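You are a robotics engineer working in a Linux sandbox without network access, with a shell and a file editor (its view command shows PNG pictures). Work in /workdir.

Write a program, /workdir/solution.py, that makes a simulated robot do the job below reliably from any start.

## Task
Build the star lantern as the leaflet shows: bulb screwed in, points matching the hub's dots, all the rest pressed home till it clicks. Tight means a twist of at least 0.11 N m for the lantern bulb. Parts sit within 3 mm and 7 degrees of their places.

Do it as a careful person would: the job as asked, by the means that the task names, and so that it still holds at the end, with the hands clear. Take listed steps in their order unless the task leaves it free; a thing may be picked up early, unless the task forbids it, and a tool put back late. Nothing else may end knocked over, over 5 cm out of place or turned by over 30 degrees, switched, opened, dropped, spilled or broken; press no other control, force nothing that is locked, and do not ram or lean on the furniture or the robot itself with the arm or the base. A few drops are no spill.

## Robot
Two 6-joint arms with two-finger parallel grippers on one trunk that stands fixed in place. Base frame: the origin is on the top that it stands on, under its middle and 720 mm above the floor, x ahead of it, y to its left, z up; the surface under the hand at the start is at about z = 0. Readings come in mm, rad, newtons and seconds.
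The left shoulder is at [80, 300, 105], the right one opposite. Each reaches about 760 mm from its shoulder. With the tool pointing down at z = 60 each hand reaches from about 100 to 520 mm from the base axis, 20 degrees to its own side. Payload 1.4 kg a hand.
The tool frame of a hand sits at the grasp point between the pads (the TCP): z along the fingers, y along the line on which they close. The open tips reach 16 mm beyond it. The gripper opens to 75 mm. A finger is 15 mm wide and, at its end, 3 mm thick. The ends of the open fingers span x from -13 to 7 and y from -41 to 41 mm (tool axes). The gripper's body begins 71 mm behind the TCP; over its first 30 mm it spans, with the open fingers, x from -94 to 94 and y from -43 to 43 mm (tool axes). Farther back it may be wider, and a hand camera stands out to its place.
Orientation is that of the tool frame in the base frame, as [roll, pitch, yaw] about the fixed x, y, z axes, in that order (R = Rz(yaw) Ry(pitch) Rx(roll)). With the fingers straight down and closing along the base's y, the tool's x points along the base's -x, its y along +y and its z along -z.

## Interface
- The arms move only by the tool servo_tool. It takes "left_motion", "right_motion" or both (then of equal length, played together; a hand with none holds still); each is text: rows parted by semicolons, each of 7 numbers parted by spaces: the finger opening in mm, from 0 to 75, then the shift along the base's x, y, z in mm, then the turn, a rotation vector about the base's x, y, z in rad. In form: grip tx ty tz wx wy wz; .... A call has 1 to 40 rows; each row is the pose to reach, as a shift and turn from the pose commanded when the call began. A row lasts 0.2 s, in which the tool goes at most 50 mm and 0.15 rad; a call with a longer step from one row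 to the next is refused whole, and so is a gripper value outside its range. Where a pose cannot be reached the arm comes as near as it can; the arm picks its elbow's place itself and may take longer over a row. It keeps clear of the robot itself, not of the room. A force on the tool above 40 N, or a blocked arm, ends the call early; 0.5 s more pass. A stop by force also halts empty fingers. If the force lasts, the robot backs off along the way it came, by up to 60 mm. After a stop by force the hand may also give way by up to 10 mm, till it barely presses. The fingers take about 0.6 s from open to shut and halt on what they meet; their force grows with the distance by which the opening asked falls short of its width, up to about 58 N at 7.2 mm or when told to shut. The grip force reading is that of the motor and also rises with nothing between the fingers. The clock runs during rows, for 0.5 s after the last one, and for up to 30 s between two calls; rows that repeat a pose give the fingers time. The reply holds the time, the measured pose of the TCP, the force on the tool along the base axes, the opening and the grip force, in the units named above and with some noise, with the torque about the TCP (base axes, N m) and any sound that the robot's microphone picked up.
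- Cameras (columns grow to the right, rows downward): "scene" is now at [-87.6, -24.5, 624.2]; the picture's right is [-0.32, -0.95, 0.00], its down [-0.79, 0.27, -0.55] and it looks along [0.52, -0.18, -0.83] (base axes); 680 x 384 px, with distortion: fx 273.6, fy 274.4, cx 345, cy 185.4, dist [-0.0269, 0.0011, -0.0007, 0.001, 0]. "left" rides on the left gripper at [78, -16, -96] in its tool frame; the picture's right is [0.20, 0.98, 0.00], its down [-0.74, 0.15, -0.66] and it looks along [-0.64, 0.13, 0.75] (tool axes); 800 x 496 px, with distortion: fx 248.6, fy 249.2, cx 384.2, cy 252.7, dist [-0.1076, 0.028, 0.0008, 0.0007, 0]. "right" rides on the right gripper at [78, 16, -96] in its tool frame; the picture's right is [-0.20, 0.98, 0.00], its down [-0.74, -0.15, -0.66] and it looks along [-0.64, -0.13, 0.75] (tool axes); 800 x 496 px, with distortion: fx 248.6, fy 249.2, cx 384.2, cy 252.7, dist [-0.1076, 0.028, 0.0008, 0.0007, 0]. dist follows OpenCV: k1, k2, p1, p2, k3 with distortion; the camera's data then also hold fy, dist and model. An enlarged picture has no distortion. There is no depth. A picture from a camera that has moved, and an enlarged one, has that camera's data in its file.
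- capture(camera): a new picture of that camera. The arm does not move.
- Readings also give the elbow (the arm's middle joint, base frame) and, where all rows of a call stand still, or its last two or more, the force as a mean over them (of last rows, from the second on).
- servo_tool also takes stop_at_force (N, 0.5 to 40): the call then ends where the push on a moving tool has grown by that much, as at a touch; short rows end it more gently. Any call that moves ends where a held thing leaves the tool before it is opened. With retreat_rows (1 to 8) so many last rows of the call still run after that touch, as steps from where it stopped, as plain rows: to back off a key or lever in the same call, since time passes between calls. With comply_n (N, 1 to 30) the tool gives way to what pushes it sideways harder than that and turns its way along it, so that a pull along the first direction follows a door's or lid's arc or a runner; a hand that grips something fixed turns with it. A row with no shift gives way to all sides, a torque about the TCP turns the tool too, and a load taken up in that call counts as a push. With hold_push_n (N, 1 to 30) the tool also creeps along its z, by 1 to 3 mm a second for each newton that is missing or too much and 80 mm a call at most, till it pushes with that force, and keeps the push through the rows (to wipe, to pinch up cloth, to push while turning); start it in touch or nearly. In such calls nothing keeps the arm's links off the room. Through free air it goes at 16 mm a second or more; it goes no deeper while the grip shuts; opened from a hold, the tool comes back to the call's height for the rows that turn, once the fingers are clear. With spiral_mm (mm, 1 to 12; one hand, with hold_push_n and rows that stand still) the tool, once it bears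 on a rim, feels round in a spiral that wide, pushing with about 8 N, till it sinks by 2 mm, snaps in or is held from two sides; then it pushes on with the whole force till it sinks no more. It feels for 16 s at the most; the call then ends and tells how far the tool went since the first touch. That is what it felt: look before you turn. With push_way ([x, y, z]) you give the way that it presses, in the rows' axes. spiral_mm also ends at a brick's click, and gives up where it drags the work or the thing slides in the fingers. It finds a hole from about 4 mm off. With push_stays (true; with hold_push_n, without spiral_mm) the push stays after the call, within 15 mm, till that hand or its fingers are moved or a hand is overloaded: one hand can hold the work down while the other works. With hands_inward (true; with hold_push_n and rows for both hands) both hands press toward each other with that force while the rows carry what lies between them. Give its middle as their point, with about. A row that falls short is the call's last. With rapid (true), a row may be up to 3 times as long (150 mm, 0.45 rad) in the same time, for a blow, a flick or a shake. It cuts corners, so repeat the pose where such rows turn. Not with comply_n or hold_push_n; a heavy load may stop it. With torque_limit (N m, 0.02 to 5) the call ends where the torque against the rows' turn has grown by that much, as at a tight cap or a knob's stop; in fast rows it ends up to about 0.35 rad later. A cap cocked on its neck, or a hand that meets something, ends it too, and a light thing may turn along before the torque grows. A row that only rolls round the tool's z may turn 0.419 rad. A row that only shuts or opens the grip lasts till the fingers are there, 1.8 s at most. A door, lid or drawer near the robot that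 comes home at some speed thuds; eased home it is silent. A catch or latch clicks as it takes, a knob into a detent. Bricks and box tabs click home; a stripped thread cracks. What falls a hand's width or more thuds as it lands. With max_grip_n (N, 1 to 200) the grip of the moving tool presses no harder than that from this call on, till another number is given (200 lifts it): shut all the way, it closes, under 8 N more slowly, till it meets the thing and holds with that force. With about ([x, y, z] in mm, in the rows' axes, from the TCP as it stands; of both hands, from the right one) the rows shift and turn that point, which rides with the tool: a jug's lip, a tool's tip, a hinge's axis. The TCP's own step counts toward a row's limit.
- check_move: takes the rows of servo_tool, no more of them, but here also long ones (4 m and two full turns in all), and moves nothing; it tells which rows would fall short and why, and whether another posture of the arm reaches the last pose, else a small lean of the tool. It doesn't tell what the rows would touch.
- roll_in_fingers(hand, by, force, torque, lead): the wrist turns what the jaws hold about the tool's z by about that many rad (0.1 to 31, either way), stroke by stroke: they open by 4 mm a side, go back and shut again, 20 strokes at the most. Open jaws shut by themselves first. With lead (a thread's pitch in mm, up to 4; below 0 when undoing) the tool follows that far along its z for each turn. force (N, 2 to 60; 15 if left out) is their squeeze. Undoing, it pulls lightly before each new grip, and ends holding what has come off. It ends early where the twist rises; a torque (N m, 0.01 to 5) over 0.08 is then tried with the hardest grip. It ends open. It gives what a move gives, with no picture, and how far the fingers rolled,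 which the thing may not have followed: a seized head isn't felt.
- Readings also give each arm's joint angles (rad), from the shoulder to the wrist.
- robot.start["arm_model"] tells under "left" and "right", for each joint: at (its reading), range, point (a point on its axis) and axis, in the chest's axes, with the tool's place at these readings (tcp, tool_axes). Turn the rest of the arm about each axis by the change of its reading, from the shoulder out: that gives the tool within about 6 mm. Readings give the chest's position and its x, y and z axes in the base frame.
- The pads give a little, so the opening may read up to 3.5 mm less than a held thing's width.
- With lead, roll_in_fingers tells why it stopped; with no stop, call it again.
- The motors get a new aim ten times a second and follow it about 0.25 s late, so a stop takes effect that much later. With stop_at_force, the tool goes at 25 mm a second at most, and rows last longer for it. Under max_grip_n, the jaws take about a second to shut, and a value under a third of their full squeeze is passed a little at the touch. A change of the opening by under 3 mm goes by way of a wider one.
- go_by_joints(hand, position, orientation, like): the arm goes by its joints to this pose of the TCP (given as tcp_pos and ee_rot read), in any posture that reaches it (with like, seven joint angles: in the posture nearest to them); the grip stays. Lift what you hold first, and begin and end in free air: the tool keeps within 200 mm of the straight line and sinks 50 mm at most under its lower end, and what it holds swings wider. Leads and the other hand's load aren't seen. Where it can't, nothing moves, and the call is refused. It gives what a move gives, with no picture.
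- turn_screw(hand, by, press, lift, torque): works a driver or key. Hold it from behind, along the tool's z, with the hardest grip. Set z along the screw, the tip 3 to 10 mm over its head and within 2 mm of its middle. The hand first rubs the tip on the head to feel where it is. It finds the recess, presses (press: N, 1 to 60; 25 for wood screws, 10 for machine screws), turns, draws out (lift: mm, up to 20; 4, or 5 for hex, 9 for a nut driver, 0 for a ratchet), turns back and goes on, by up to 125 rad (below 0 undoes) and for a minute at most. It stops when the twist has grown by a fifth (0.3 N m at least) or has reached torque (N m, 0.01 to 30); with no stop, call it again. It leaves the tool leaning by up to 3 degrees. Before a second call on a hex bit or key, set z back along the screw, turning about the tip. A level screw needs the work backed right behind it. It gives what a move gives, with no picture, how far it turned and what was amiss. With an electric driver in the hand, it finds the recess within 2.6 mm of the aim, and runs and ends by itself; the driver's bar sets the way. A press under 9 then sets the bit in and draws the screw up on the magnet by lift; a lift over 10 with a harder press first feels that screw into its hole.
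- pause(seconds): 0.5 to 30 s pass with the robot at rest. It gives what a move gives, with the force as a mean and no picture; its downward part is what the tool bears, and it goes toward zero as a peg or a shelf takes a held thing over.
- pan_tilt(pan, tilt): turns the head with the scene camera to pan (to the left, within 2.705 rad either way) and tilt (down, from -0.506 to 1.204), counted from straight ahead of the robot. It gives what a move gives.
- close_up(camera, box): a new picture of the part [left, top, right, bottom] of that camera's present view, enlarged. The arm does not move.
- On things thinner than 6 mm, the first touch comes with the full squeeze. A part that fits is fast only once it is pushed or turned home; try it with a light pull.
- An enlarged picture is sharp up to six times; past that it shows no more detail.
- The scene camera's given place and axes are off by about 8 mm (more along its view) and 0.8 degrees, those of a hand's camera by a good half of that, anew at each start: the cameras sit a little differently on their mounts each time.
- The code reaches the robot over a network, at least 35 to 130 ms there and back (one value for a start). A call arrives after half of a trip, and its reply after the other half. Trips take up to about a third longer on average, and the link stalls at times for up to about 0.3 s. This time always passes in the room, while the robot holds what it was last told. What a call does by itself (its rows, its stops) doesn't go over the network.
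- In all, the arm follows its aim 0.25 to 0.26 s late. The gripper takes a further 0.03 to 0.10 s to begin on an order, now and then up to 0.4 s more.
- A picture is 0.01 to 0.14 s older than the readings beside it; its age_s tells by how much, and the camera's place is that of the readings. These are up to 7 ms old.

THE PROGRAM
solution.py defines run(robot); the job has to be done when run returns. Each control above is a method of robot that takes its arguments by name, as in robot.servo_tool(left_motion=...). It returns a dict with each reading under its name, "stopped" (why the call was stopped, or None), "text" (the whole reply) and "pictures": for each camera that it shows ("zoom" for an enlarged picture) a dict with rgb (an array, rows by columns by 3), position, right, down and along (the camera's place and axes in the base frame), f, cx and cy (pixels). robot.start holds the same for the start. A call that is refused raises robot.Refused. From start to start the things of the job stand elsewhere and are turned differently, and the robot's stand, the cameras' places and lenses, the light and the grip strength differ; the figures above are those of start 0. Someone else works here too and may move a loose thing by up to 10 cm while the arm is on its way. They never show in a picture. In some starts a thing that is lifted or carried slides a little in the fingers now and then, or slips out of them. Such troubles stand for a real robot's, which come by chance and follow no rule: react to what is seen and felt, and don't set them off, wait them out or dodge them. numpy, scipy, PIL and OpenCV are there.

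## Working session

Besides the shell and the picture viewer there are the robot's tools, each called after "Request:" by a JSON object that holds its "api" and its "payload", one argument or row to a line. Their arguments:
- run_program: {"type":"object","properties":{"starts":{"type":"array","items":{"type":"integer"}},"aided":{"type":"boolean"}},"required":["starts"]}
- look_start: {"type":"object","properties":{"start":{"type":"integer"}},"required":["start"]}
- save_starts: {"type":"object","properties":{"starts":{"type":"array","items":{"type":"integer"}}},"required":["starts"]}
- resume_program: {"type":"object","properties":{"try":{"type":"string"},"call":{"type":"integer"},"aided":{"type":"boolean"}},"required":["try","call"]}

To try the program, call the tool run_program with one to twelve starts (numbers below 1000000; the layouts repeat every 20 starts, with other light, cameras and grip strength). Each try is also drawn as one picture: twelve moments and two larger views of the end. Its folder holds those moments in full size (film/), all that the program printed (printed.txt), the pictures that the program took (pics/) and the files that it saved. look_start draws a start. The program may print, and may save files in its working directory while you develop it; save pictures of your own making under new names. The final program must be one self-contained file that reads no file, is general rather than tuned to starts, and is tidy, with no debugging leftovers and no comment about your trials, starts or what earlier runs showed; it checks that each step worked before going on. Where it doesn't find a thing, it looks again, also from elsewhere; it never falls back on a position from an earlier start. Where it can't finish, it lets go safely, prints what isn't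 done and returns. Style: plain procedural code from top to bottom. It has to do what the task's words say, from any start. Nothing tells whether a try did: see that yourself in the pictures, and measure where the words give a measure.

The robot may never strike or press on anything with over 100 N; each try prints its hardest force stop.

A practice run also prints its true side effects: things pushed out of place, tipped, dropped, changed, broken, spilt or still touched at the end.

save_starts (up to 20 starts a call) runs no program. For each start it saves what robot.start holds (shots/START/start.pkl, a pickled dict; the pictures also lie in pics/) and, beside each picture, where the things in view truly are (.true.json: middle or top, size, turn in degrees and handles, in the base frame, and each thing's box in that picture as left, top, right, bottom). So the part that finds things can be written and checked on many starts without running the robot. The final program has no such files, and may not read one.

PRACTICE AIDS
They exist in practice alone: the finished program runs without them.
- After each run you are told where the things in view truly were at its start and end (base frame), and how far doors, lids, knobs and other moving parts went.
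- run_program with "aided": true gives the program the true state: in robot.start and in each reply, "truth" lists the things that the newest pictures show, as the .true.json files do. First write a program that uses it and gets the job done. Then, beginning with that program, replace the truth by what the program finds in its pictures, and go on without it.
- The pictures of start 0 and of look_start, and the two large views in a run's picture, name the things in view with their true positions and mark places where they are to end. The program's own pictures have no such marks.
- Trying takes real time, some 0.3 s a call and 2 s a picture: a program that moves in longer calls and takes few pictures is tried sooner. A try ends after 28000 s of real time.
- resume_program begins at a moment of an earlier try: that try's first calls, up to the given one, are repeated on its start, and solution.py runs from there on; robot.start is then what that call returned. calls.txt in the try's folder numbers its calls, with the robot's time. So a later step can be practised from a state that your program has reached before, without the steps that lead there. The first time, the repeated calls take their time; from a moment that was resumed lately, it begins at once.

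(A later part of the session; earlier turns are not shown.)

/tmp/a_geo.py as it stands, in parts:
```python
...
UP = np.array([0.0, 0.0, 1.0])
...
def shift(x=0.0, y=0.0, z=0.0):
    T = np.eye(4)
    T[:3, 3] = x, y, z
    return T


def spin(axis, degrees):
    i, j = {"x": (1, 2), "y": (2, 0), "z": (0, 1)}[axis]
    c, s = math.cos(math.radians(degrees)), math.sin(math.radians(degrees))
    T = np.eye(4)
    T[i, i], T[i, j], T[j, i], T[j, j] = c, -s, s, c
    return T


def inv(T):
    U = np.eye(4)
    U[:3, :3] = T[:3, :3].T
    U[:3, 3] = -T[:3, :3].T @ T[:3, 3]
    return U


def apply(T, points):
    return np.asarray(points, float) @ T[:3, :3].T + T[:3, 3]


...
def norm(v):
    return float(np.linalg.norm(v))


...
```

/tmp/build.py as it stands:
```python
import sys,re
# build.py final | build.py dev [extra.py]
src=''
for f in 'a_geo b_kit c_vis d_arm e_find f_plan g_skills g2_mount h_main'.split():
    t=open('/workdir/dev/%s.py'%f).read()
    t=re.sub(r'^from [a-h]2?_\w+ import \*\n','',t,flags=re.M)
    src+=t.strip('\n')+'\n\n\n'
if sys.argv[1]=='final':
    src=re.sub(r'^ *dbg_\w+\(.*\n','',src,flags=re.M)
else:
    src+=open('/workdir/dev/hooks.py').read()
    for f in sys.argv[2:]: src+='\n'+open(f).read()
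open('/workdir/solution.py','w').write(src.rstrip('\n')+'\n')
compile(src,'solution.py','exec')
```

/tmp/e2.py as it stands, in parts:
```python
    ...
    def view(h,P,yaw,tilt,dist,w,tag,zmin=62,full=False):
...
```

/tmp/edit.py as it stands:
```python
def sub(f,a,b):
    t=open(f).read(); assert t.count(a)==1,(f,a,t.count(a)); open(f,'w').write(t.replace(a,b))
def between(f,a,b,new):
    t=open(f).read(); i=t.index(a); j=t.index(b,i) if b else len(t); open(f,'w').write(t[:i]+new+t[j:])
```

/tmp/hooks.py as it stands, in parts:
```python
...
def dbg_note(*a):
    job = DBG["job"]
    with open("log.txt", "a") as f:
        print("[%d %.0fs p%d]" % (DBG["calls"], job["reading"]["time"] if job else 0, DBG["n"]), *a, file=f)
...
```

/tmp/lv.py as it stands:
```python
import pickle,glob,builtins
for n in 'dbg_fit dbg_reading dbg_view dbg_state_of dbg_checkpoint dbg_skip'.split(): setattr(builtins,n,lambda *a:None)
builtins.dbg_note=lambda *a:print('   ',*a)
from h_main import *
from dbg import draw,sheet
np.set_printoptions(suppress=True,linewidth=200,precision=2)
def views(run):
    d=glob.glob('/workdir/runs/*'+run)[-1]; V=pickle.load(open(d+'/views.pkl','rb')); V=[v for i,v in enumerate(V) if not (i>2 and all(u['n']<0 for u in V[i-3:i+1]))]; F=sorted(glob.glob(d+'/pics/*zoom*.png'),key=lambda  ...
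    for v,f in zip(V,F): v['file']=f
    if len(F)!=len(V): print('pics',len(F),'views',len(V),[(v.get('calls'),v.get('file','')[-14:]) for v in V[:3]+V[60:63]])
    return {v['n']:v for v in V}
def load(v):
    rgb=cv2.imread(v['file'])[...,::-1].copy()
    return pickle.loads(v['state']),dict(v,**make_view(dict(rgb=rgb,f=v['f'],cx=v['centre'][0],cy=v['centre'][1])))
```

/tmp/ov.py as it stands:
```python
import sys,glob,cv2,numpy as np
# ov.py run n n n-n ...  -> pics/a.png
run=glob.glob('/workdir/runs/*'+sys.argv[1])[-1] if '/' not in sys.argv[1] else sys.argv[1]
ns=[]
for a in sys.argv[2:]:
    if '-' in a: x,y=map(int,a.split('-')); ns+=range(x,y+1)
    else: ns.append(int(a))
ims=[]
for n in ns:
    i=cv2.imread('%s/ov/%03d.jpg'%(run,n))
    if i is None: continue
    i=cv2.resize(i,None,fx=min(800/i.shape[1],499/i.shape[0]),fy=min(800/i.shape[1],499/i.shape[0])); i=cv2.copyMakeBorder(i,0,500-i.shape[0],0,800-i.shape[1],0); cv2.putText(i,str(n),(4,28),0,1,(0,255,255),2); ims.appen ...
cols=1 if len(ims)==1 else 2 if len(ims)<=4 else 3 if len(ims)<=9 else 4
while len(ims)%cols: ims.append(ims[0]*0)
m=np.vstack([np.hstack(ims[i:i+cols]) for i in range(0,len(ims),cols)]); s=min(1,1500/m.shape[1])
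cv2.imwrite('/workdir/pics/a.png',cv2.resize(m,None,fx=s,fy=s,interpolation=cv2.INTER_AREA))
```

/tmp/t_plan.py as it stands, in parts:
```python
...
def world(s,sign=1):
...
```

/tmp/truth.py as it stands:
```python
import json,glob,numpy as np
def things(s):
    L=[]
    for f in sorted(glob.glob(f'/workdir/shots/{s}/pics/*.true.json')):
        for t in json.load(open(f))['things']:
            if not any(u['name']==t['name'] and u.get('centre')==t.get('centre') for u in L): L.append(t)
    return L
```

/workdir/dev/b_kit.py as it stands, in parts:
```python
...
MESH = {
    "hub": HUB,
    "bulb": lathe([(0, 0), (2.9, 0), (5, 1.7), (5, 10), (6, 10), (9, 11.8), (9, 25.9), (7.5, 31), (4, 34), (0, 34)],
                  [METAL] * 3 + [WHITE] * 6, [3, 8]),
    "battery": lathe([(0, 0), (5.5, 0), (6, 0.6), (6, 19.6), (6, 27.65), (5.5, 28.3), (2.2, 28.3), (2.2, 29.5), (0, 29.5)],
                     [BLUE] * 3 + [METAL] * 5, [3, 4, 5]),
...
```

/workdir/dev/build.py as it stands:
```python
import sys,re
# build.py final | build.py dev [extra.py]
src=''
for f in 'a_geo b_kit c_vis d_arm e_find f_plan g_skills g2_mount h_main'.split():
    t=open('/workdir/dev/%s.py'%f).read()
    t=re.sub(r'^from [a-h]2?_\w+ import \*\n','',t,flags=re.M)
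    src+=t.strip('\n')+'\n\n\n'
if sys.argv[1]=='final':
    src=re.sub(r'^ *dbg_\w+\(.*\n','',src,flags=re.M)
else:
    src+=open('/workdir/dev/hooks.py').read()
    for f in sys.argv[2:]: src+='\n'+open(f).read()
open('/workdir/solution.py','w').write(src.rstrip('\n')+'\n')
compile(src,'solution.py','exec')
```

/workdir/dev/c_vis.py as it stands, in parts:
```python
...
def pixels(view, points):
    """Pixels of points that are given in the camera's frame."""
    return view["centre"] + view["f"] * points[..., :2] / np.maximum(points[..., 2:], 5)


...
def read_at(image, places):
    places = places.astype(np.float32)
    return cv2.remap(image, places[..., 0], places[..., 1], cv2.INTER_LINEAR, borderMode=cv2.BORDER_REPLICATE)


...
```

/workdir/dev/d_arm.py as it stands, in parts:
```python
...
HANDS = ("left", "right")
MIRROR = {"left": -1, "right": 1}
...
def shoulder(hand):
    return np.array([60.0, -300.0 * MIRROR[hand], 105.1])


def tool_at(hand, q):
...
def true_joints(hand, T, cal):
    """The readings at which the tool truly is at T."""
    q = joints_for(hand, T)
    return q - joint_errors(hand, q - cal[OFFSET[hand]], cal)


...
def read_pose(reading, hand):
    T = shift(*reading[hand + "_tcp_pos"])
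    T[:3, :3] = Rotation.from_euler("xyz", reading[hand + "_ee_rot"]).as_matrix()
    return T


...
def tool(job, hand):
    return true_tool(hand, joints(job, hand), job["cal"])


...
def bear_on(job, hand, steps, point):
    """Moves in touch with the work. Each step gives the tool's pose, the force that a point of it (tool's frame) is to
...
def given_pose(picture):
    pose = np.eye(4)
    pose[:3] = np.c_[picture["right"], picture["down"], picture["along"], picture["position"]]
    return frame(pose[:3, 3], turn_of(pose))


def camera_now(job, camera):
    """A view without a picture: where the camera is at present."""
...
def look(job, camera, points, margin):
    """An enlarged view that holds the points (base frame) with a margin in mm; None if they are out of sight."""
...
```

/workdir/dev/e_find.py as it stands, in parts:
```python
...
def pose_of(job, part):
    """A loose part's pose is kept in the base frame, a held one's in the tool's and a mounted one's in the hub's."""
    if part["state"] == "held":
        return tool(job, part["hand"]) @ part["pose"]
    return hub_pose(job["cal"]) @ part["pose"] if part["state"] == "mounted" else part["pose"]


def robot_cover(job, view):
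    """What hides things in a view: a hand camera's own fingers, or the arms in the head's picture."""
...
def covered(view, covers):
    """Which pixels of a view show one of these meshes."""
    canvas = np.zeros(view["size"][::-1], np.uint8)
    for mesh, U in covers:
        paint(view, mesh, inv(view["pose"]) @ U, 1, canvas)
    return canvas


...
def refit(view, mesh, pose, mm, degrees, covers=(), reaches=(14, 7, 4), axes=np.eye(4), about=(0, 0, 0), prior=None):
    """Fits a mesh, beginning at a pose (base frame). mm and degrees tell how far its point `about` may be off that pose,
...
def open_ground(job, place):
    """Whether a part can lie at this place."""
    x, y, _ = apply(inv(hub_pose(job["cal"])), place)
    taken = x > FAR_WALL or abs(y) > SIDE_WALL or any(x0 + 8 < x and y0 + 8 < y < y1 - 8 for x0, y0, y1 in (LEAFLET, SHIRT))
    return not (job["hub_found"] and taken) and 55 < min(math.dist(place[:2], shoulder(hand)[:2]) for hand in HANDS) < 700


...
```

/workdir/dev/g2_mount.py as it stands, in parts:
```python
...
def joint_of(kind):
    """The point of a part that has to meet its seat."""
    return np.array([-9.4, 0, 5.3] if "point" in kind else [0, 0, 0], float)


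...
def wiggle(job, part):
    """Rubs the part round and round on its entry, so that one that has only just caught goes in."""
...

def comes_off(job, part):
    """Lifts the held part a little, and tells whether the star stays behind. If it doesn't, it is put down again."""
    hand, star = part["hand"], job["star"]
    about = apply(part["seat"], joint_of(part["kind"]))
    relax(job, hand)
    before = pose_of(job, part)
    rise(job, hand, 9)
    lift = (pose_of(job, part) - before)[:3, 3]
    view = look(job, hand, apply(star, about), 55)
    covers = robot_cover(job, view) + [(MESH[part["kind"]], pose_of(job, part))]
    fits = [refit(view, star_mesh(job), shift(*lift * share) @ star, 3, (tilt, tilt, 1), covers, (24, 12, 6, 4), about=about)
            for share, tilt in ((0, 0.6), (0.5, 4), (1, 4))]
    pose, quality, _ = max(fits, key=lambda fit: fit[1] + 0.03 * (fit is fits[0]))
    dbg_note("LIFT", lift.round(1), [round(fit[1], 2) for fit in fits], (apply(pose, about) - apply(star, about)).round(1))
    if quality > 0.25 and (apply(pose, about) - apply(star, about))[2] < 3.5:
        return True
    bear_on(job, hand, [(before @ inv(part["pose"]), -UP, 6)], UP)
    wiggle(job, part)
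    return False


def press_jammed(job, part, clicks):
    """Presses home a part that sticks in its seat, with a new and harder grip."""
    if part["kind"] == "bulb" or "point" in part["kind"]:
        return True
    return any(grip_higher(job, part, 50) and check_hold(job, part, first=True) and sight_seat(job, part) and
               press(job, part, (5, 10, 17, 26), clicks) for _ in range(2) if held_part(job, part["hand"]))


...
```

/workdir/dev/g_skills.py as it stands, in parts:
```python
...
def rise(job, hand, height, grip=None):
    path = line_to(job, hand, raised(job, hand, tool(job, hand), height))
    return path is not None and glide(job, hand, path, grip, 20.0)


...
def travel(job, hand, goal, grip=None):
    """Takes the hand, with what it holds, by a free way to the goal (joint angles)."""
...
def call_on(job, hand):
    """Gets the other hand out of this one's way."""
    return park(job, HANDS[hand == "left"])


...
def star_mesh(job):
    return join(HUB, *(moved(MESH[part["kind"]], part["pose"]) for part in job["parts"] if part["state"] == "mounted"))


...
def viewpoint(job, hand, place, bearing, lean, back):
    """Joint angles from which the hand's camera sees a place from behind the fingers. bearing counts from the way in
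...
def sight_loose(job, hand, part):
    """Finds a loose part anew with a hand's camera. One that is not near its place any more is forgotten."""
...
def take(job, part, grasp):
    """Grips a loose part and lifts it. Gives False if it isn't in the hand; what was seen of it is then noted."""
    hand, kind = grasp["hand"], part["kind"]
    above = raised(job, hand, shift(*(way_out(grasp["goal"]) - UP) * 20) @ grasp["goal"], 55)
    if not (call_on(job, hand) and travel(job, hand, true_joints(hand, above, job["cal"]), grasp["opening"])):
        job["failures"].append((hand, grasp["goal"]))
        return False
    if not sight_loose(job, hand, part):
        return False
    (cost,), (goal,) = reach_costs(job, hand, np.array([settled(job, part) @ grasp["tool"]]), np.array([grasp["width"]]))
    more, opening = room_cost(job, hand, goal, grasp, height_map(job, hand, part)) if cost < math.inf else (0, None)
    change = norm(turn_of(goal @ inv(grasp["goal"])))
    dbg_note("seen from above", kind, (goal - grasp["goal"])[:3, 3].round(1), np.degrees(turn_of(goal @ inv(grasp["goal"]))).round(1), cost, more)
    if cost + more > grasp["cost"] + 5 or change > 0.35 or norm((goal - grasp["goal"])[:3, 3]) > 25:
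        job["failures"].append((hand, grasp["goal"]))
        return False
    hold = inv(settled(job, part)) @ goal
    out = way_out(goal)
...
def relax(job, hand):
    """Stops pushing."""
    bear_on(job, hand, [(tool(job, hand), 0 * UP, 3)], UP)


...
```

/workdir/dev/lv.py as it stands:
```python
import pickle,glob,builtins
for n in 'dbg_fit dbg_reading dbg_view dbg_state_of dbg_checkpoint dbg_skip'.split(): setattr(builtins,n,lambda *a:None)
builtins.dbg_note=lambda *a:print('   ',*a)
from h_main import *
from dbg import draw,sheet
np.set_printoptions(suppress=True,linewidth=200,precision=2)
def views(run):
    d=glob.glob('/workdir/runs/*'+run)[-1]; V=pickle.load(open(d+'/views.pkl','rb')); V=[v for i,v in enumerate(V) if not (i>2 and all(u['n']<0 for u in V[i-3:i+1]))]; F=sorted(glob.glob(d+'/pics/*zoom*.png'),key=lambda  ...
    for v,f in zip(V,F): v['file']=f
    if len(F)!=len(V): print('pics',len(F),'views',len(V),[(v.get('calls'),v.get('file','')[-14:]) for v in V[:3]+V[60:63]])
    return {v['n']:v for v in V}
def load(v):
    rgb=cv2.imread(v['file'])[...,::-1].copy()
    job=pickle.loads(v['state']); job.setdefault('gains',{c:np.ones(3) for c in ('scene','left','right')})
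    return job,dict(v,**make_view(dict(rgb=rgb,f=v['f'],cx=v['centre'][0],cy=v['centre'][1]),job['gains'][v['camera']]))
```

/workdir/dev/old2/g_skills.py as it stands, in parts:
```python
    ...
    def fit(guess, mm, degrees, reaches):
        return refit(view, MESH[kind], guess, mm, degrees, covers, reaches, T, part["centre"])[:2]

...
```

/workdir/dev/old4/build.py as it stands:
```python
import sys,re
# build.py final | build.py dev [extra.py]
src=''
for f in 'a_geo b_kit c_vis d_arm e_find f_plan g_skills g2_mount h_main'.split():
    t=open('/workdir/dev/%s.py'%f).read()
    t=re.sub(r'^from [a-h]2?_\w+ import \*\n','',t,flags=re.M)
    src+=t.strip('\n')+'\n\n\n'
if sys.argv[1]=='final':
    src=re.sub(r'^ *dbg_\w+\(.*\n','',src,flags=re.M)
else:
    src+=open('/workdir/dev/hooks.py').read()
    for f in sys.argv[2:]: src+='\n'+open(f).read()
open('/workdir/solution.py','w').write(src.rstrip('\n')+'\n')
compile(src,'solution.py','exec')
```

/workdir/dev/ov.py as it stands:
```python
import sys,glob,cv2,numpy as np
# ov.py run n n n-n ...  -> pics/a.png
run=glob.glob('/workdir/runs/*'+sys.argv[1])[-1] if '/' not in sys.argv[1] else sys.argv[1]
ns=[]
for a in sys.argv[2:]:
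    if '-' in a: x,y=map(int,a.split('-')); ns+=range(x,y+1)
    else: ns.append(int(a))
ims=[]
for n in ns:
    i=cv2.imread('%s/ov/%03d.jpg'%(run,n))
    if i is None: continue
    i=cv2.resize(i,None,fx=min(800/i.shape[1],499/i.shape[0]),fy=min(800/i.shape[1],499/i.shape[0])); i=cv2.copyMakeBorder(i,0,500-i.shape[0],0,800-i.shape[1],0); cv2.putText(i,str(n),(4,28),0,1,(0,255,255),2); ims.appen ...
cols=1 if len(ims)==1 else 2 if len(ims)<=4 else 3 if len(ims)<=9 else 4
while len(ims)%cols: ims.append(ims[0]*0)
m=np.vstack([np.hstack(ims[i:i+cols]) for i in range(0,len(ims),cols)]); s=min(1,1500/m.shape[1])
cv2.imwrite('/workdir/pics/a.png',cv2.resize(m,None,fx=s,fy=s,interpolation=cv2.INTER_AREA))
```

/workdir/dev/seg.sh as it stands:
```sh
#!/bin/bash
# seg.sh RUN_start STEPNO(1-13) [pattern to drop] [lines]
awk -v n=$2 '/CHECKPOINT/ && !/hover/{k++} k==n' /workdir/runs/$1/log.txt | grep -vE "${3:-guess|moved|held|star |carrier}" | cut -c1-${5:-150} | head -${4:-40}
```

```bash
cd /workdir/dev; cat > t_cov.py <<'EOF'
from lv import *
import g_skills,d_arm,types
from t_plan import world
from truth import things
st=pickle.load(open('/workdir/shots/200/start.pkl','rb'))
xs,ys=np.meshgrid(np.arange(0,760,8),np.arange(-800,800,8),indexing='ij'); G=np.stack([xs,ys,np.full(xs.shape,10.)],-1)
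ims=[]
allp=np.array([t['centre'] for s in range(20) for t in things(s) if 'point' in t['name'] or t['name'] in('tassel','short battery','locking ring','lantern dome','hanging loop','lantern bulb')])
for s in (8,14,0):
    job=world(s); job['robot']=types.SimpleNamespace(start=st); job['scene_pose']=np.eye(4); job['reading']=dict(st)
    row=[]
    for bearing in (0,50,-50):
      cnt=np.zeros(xs.shape); none=[]
      for hand in HANDS:
        job[hand]['mount']=inv(read_pose(st,hand))@given_pose(st['pictures'][hand])
        arcs = [(390, inward) for inward in (-85, -60, -35, -10, 15, 40)] + [(190, inward) for inward in (60, 20, -20, -60, -100)]
        for radius,inward in arcs:
            place = apply(shift(*shoulder(hand)) @ spin("z", MIRROR[hand] * inward), [radius, 0, 0])
            q=viewpoint(job,hand,place,bearing,0,0)
            if q is None: none.append((hand[0],radius,inward)); continue
            T=tool_at(hand,q); job['reading'][hand+'_tcp_pos']=T[:3,3]; job['reading'][hand+'_ee_rot']=Rotation.from_matrix(T[:3,:3]).as_euler('xyz')
            box=[]; d_arm.enlarge=lambda job,c,lo,hi: box.extend([np.maximum(lo,0),np.minimum(hi,[800,496])])
            d_arm.look(job,hand,apply(tool(job,hand),[-10,0,105]),190)
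            lens=st['pictures'][hand]; view=dict(camera_now(job,hand),f=lens['f'],centre=np.array([lens['cx'],lens['cy']]),size=np.array([800,496]))
            m=cv2.dilate(covered(view,robot_cover(job,view)),np.ones((15,15),np.uint8))
            L=apply(inv(view['pose']),G); u=pixels(view,L)
            ok=(L[...,2]>20)&(u>box[0]+8).all(-1)&(u<box[1]-8).all(-1)&(read_at(m,u)==0)&(np.linalg.norm(L,axis=-1)<420)
            cnt+=ok
      print(s,bearing,none,box)
      og=np.array([[open_ground(job,p) for p in r] for r in G])
      im=cv2.applyColorMap(np.clip(cnt*60,0,255).astype(np.uint8),cv2.COLORMAP_VIRIDIS); im[~og]=0
      for p in allp: cv2.circle(im,(int((p[1]+800)/8),int(p[0]/8)),0,(0,0,255))
      row.append(cv2.resize(im[::-1,::-1],None,fx=2.5,fy=2.5,interpolation=cv2.INTER_NEAREST))
    ims.append(np.hstack(row))
cv2.imwrite('/workdir/pics/a.png',np.vstack(ims))
EOF
python3 t_cov.py
```

```text
8 0 [('l', 390, -85), ('l', 390, -60), ('l', 390, -35), ('l', 190, -60), ('l', 190, -100)] [array([183.82,   0.  ]), array([590.91, 387.16])]
8 50 [('l', 390, -85), ('l', 390, -60), ('l', 190, -60), ('l', 190, -100)] [array([183.82,   0.  ]), array([590.91, 387.16])]
8 -50 [('l', 390, -85), ('l', 190, -100)] [array([183.82,   0.  ]), array([590.91, 387.16])]
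14 0 [('r', 390, -85), ('r', 390, -60), ('r', 390, -35), ('r', 190, -20), ('r', 190, -60), ('r', 190, -100)] [array([183.82,   0.  ]), array([590.91, 387.16])]
14 50 [('r', 390, -85), ('r', 390, -60), ('r', 190, -60), ('r', 190, -100)] [array([183.82,   0.  ]), array([590.91, 387.16])]
14 -50 [('r', 390, -85), ('r', 390, -60), ('r', 390, -35), ('r', 190, -20), ('r', 190, -60), ('r', 190, -100)] [array([183.82,   0.  ]), array([590.91, 387.16])]
0 0 [] [array([183.82,   0.  ]), array([590.91, 387.16])]
0 50 [] [array([183.82,   0.  ]), array([590.91, 387.16])]
0 -50 [] [array([183.82,   0.  ]), array([590.91, 387.16])]
```

View /workdir/pics/a.png

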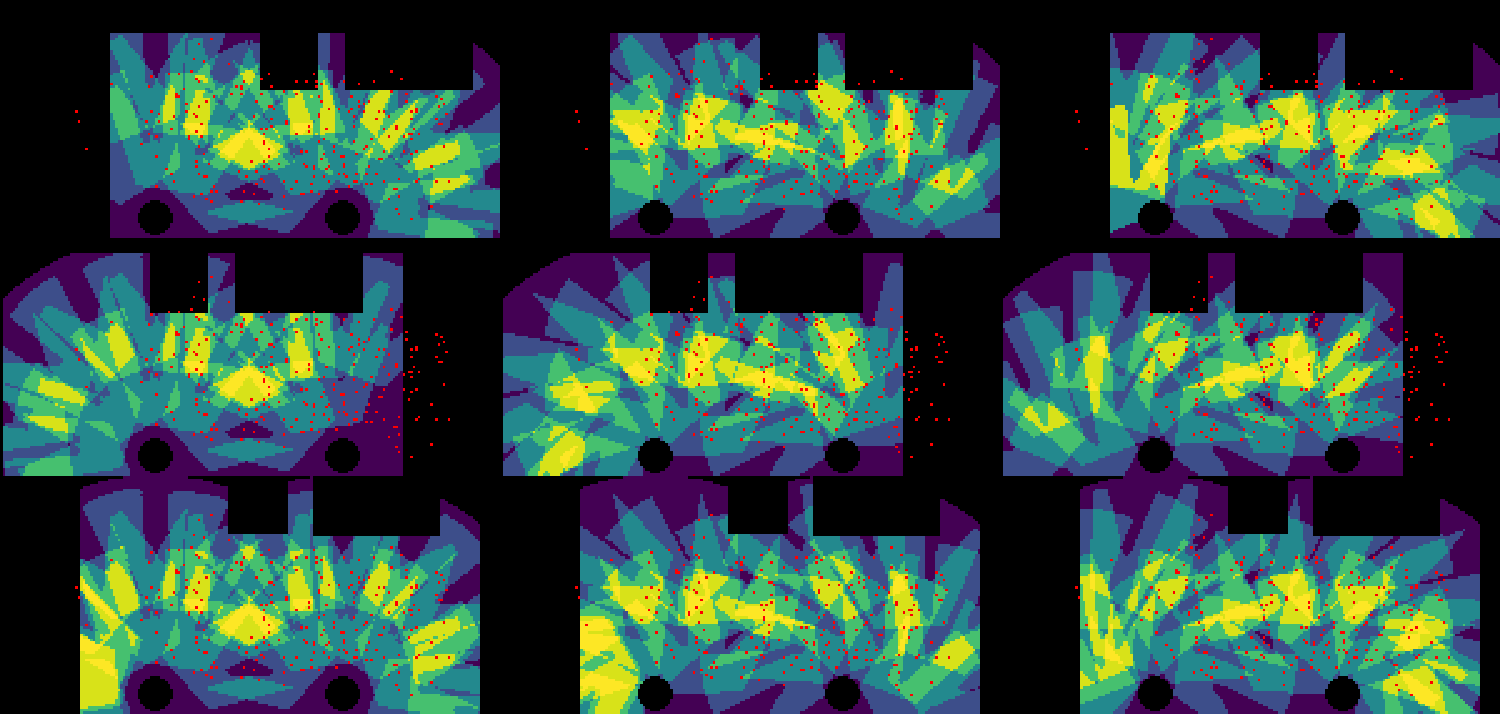

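```bash
cd /workdir/dev; ./r <<'EOF'
from edit import *
between('g2_mount.py','def comes_off(job, part):','def press_jammed','''def comes_off(job, part):
    """Lifts the held part bit by bit, and tells whether the star stays behind. If it doesn't, it is put down again."""
    hand, star = part["hand"], job["star"]
    about = apply(part["seat"], joint_of(part["kind"]))
    relax(job, hand)
    before = pose_of(job, part)
    for _ in range(5):
        rise(job, hand, 6)
        lift = (pose_of(job, part) - before)[:3, 3]
        view = look(job, hand, apply(star, about), 55)
        covers = robot_cover(job, view) + [(MESH[part["kind"]], pose_of(job, part))]
        fits = [refit(view, star_mesh(job), shift(*lift * share) @ star, 3, (tilt, tilt, 1), covers, (24, 12, 6, 4), about=about)
                for share, tilt in ((0, 0.6), (0.5, 4), (1, 4))]
        pose, quality, _ = max(fits, key=lambda fit: fit[1] + 0.03 * (fit is fits[0]))
        follows = (apply(pose, about) - apply(star, about))[2]
        dbg_note("LIFT", lift.round(1), [round(fit[1], 2) for fit in fits], (apply(pose, about) - apply(star, about)).round(1))
        if quality < 0.22 or follows > 3.5:
            break
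        if lift[2] - max(0.0, follows) > 4:
            return True
    bear_on(job, hand, [(before @ inv(part["pose"]), -UP, 6)], UP)
    wiggle(job, part)
    return False


''')
sub('g_skills.py','''    if not (call_on(job, hand) and travel(job, hand, true_joints(hand, above, job["cal"]), grasp["opening"])):
        job["failures"].append((hand, grasp["goal"]))
        return False
    if not sight_loose(job, hand, part):
        return False
''','''    there = call_on(job, hand) and travel(job, hand, true_joints(hand, above, job["cal"]), grasp["opening"])
    if not (there and sight_loose(job, hand, part)):
        job["failures"].append((hand, grasp["goal"]))
        return False
''')
EOF
./seg.sh 026_start102 12 'guess|carrier|held|star ' 100 190
```

```text
[472 630s p159] CHECKPOINT tassel real 1603
[472 630s p159] PLAN tassel right (22.4, 60, 0, 25) 0 20.1 False [354. -57.  18.] [ 0.1 -0.9  0.5]
[475 641s p160] seen from above tassel [ 0.3 -3.5 -0.1] [ 1.2 -0.   1.1] 1.1895934402665471 1.5
[477 644s p160] moved, off by [-0.9 -0.6 -0.2] [ 0.   0.3 -0. ]
[478 644s p161] approach 22 quality 0.69 off [-1.5 -0.5 -0.6]
[479 645s p161] moved, off by [ 1.1 -0.3 -0.2] [-0.3 -0.1  0.4]
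[480 645s p162] approach 0 quality 0.66 off [ 0.4  1.6 -0.1]
[481 646s p162] gripped tassel 22.0 26.2
[486 653s p164] moved, off by [-0.3  0.3 -0.3] [-0.1  0.1 -0.1]
[491 659s p165] PLAN tassel right (22.4, 75, 0, 0) 0 17.0 False [301. -37.  18.] [ 0.1 -0.9  0.5]
[493 666s p166] seen from above tassel [ 0.8 -2.9  0.5] [-1.7 -1.7 -0.1] 0.1624800358933545 0
[494 667s p166] moved, off by [-0.1 -0.5  1.1] [ 0.2  0.  -0.2]
[495 667s p167] approach 21 quality 0.56 off [-1.4 -2.5  1.5]
[497 669s p167] moved, off by [-0.3 -0.7  0.4] [ 0.1 -0.  -0.1]
[498 669s p168] approach 0 quality 0.57 off [-0.6 -1.1  0.7]
[499 671s p168] gripped tassel 20.3 26.5
[502 678s p169] late [ 0.001 -0.019 -0.017  0.033  0.004  0.001]
[505 680s p170] moved, off by [0.  0.3 0.6] [-0.1  0.2 -0.2]
[510 686s p171] PLAN tassel left (13.7, 0, 0, 0) 16 14.2 True [236.  85.  25.] [0. 0. 1.]
[513 697s p172] seen from above tassel [ 0.  -2.9  1. ] [ 9.3 -0.8 -0.4] 3.9314178835491105 4
[514 698s p172] moved, off by [ 0.1  0.7 -0.9] [ 0.1 -0.1  0.1]
[515 698s p173] approach 15 quality 0.67 off [ 0.2 -1.   0.7]
[516 700s p173] moved, off by [-0.1  0.5  0.7] [-0.1 -0.1 -0.2]
[517 700s p174] approach 0 quality 0.57 off [-0.4  0.3  2.4]
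[520 702s p174] moved, off by [ 1.3 -0.9  1.6] [-0.7 -0.3 -0.1]
[521 702s p175] approach 0 quality 0.55 off [ 1.3  2.4 -0.2]
[522 703s p175] gripped tassel 13.1 31.1
[526 710s p177] CHECKPOINT hover tassel real 1793
[527 711s p177] moved, off by [-0.5  0.9  1.3] [ 0.2 -0.2  0.1]
[530 714s p178] moved, off by [0.1 0.1 0.8] [-0.2 -0.1  0.1]
[532 715s p179]   >> tassel touch [-3.  -0.2 -0.4] [-11.8   1.7   0.1] [-0.14 -0.99  0.  ] 12
[534 720s p180]   >> tassel felt in [-1.4 -0.1 -0.6] [-0.7 -1.6 -0.8]
[536 724s p181]   >> tassel wiggled [-1.6  1.   0.1] [ 0.3 -0.   0.7]
[540 727s p183] socket [ 5.8 -7. ] [0.3 1.3]
[543 730s p184] LIFT [-1.  -0.2  7.7] [0.77, 0.78, 0.78] [ 1.2 -0.8 -1.2]
[545 732s p184] moved, off by [-0.1 -0.2 -0.8] [ 0.1 -0.2  0. ]
[548 734s p185] moved, off by [-1.4  0.7 -0.5] [0.2 0.1 0. ]
[550 736s p186]   >> tassel touch [-1.5 -1.9  0.3] [ 1.8 12.3  0.3] [-0.99  0.14  0.  ] 12
[552 740s p187]   >> tassel felt in [-1.9 -0.7  0.4] [-0.   0.3  0.7]
[554 745s p188]   >> tassel wiggled [-1.7  0.2 -0.1] [-0.5 -2.1 -1.8]
[558 748s p190] socket [ 6.2 -8.3] [ 5.  -8.1]
[561 750s p191] LIFT [ 0.1 -1.  11.1] [0.82, 0.82, 0.82] [ 3.2 -3.4 -0.2]
[564 753s p192] moved, off by [-1.   0.4  2.1] [0.2 0.  0.3]
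[567 756s p193] moved, off by [1.4 0.8 1. ] [-0.2 -0.1 -0.1]
[569 757s p194]   >> tassel touch [-3.   2.1  0. ] [-11.8   1.9   0.1] [-0.14 -0.99  0.  ] 12
[571 762s p195]   >> tassel felt in [-1.7  0.7 -0.1] [-1.1 -0.9 -3.7]
[573 766s p196]   >> tassel wiggled [-1.7  1.   0.1] [ 0.  -0.   0.1]
[577 770s p198] socket [ 5.4 -6.1] [0.7 2.1]
[580 772s p199] LIFT [-0.1 -0.6  8.5] [0.81, 0.81, 0.81] [ 1.3  0.  -0.2]
[582 774s p199] moved, off by [ 0.5  0.7 -0.7] [-0.  -0.2 -0. ]
[584 776s p200] moved, off by [-0.2  0.1  0.4] [ 0.4  0.1 -0.2]
[586 778s p201]   >> tassel touch [-1.  -3.4  0.1] [ 2.2 12.2  0.2] [-0.99  0.14  0.  ] 12
[588 782s p202]   >> tassel felt in [-2.  -2.4  0.1] [0.2 0.4 0.6]
[590 786s p203]   >> tassel wiggled [-1.6 -0.5 -0.7] [-0.5 -1.3 -2.6]
[594 790s p205] socket [ 4.2 -4.1] [-1.1  5. ]
[597 792s p206] LIFT [ 0.9 -0.4  8.9] [0.82, 0.81, 0.81] [ 1.5 -1.   0. ]
[600 795s p207] moved, off by [-0.1  0.8  1.5] [0.2 0.1 0.2]
[603 797s p208] moved, off by [ 0.4  0.4 -0.2] [ 0.1 -0.  -0.3]
[605 799s p209]   >> tassel touch [-2.3 -0.4 -0.5] [-12.1   2.2   0.2] [-0.14 -0.99  0.  ] 12
[606 799s p209] TEXT None heard: snap [0.2, -2.1, 2.8] [1.0, -0.7, 0.3]
[607 803s p210]   >> tassel felt in [ 0.6  0.3 -7. ] [-0.5 -0.7 -2.1]
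[612 808s p211] RESULT tassel 0.78 0.78 [1.4 1.4 4. ] [ 2.  -1.4 -1.6]
[612 808s p211] STEP tassel True 178s
```

```bash
cd /workdir/dev; python3 ov.py 026_start102 176-183 186-188 208-211; grep -n "TEXT" /workdir/runs/026_start102/log.txt | grep -v snap | cut -c1-260
```

```text
665:[623 818s p215] TEXT stopped in row 1 (left hand): the force on the tool passed its limit at 40 N (the readings are from after the stop); the commanded pose is now the measured one stopped in row 1 (left hand): the force on the tool passed its limit at 40 
```

View /workdir/pics/a.png

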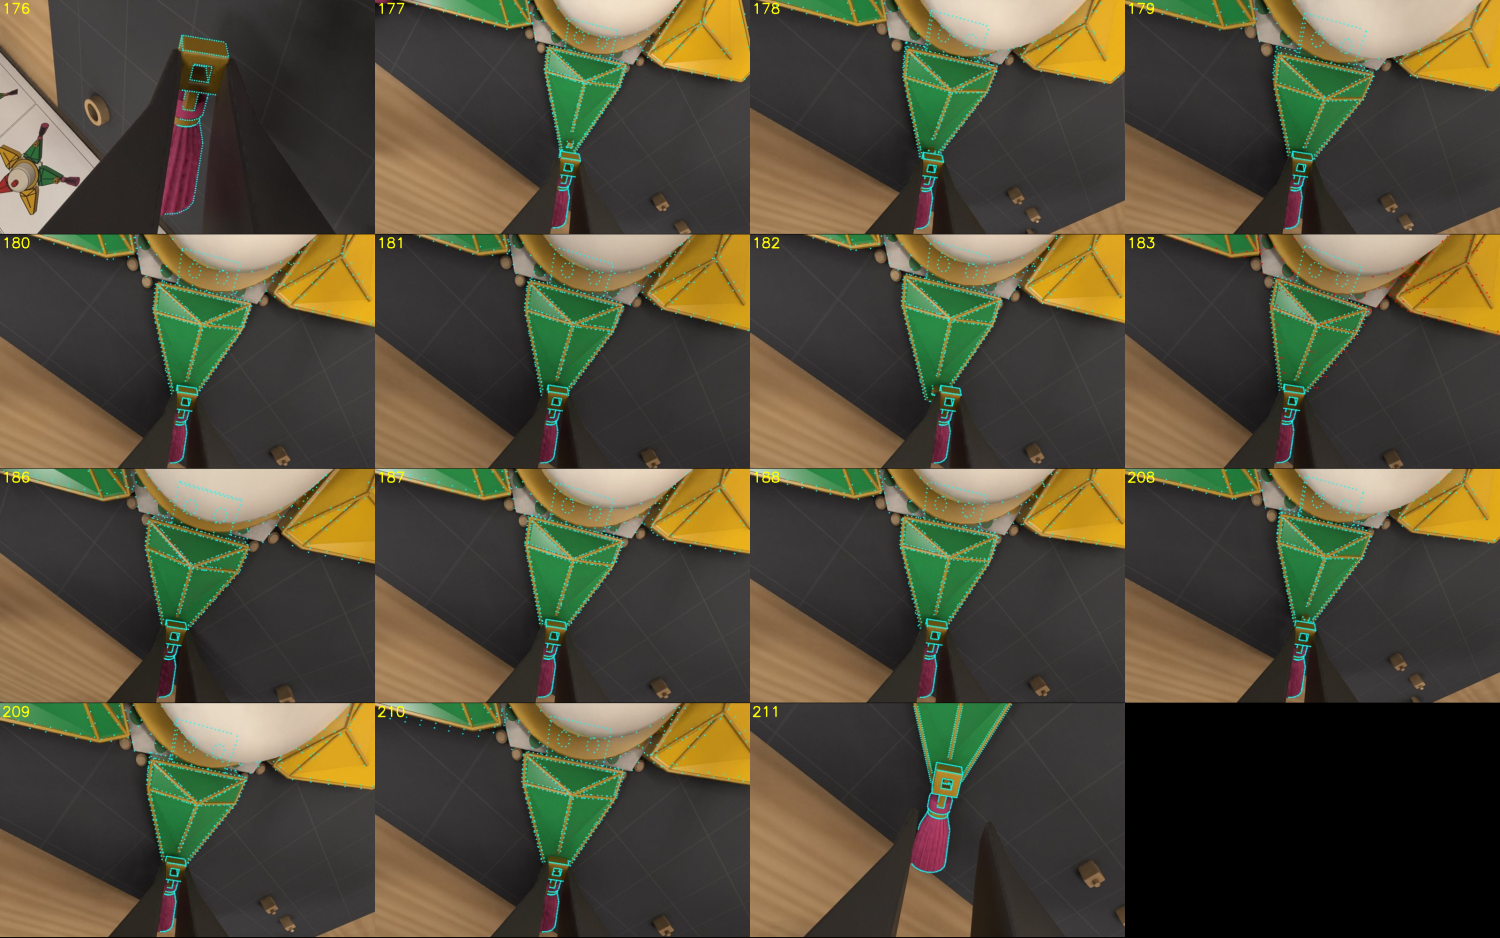

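```bash
cd /workdir/dev; ./seg.sh 026_start102 13 'guess|carrier' 24 330; grep -A3 -E "^ *62[1-4]" /workdir/runs/026_start102/calls.txt | cut -c1-330 | head -14;  python3 ov.py 026_start102 212-217
```

```text
[612 808s p211] CHECKPOINT loop real 2207
[612 808s p211] PLAN loop left (13.7, 0, 0, -15) -8 4.2 True [443. 154.  25.] [0. 0. 1.]
[614 813s p212] seen from above loop [ 0.7 -1.9  0.1] [-0.9 -0.  -1.5] 0.9608855810504962 0
[617 816s p212] moved, off by [-0.9  0.3 -1.9] [ 0.4  0.1 -0.1]
[618 816s p213] approach 12 quality 0.60 off [-2.6 -0.7 -1.1]
[619 817s p213] moved, off by [ 0.1 -0.1  1.7] [ 0.  -0.1  0.1]
[620 817s p214] approach 0 quality 0.52 off [1.3 0.1 2. ]
[621 818s p214] moved, off by [ 0.   1.3 -1. ] [ 0.1  0.1 -0.1]
[622 818s p215] approach 0 quality 0.47 off [-0.5 -1.3 -0.6]
[623 818s p215] TEXT stopped in row 1 (left hand): the force on the tool passed its limit at 40 N (the readings are from after the stop); the commanded pose is now the measured one stopped in row 1 (left hand): the force on the tool passed its limit at 40 N (the readings are from after the stop); the commanded pose is now the me
[624 820s p215] gripped loop 13.1 26.1
[626 822s p216] held loop 0.50 [ 0.5  0.1 -1.5] [-0.2  1.2  0.8]
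[628 825s p217] held loop 0.57 [ 0. -0.  0.] [ 0.  0. -0.]
[628 825s p217] star 0.58 [0.7 0.6 0.2] [-0.2  0.   0.1]
[628 825s p217] CHECKPOINT hover loop real 2244
[629 826s p217] moved, off by [-2.3 -0.2 -0.6] [ 0.   0.3 -0.1]
[630 826s p218] held loop 0.47 [0. 0. 0.] [ 0. -0. -0.]
[630 826s p218] star 0.65 [-0.3 -1.3  0.6] [ 0.3 -0.1 -0. ]
[632 828s p218] moved, off by [ 0.1 -0.2  0. ] [ 0.  -0.2  0.1]
[634 830s p219] held loop 0.45 [ 0. -0.  0.] [-0.  0. -0.]
[634 830s p219] star 0.65 [-0.4 -0.  -0.7] [0.5 0.1 0.2]
[634 830s p219]   >> loop touch [-3.  -0.9  0.6] [ 8.6 -8.7 -0.3] [ 0.7   0.72 -0.  ] 12
[636 834s p220] held loop 0.62 [0. 0. 0.] [0. 0. 0.]
[636 834s p220] star 0.54 [-0.3  1.7 -1.5] [-0.5  0.4  1.2]
621 818.1 s servo_tool
622 818.1 s close_up
623 819.5 s servo_tool
624 820.3 s servo_tool
625 821.6 s servo_tool
626 821.7 s close_up
627 824.7 s servo_tool
```

View /workdir/pics/a.png

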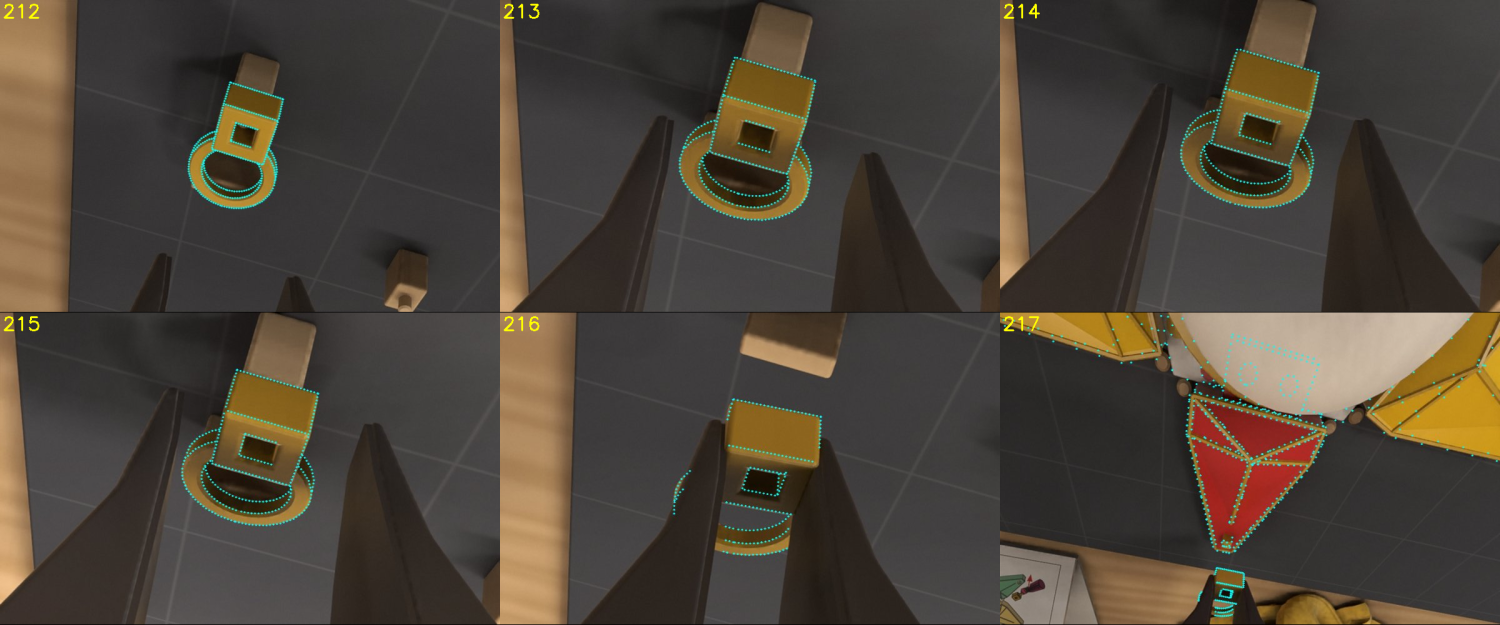

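```bash
cd /workdir/dev; python3 build.py dev
```

```text
(no output)
```

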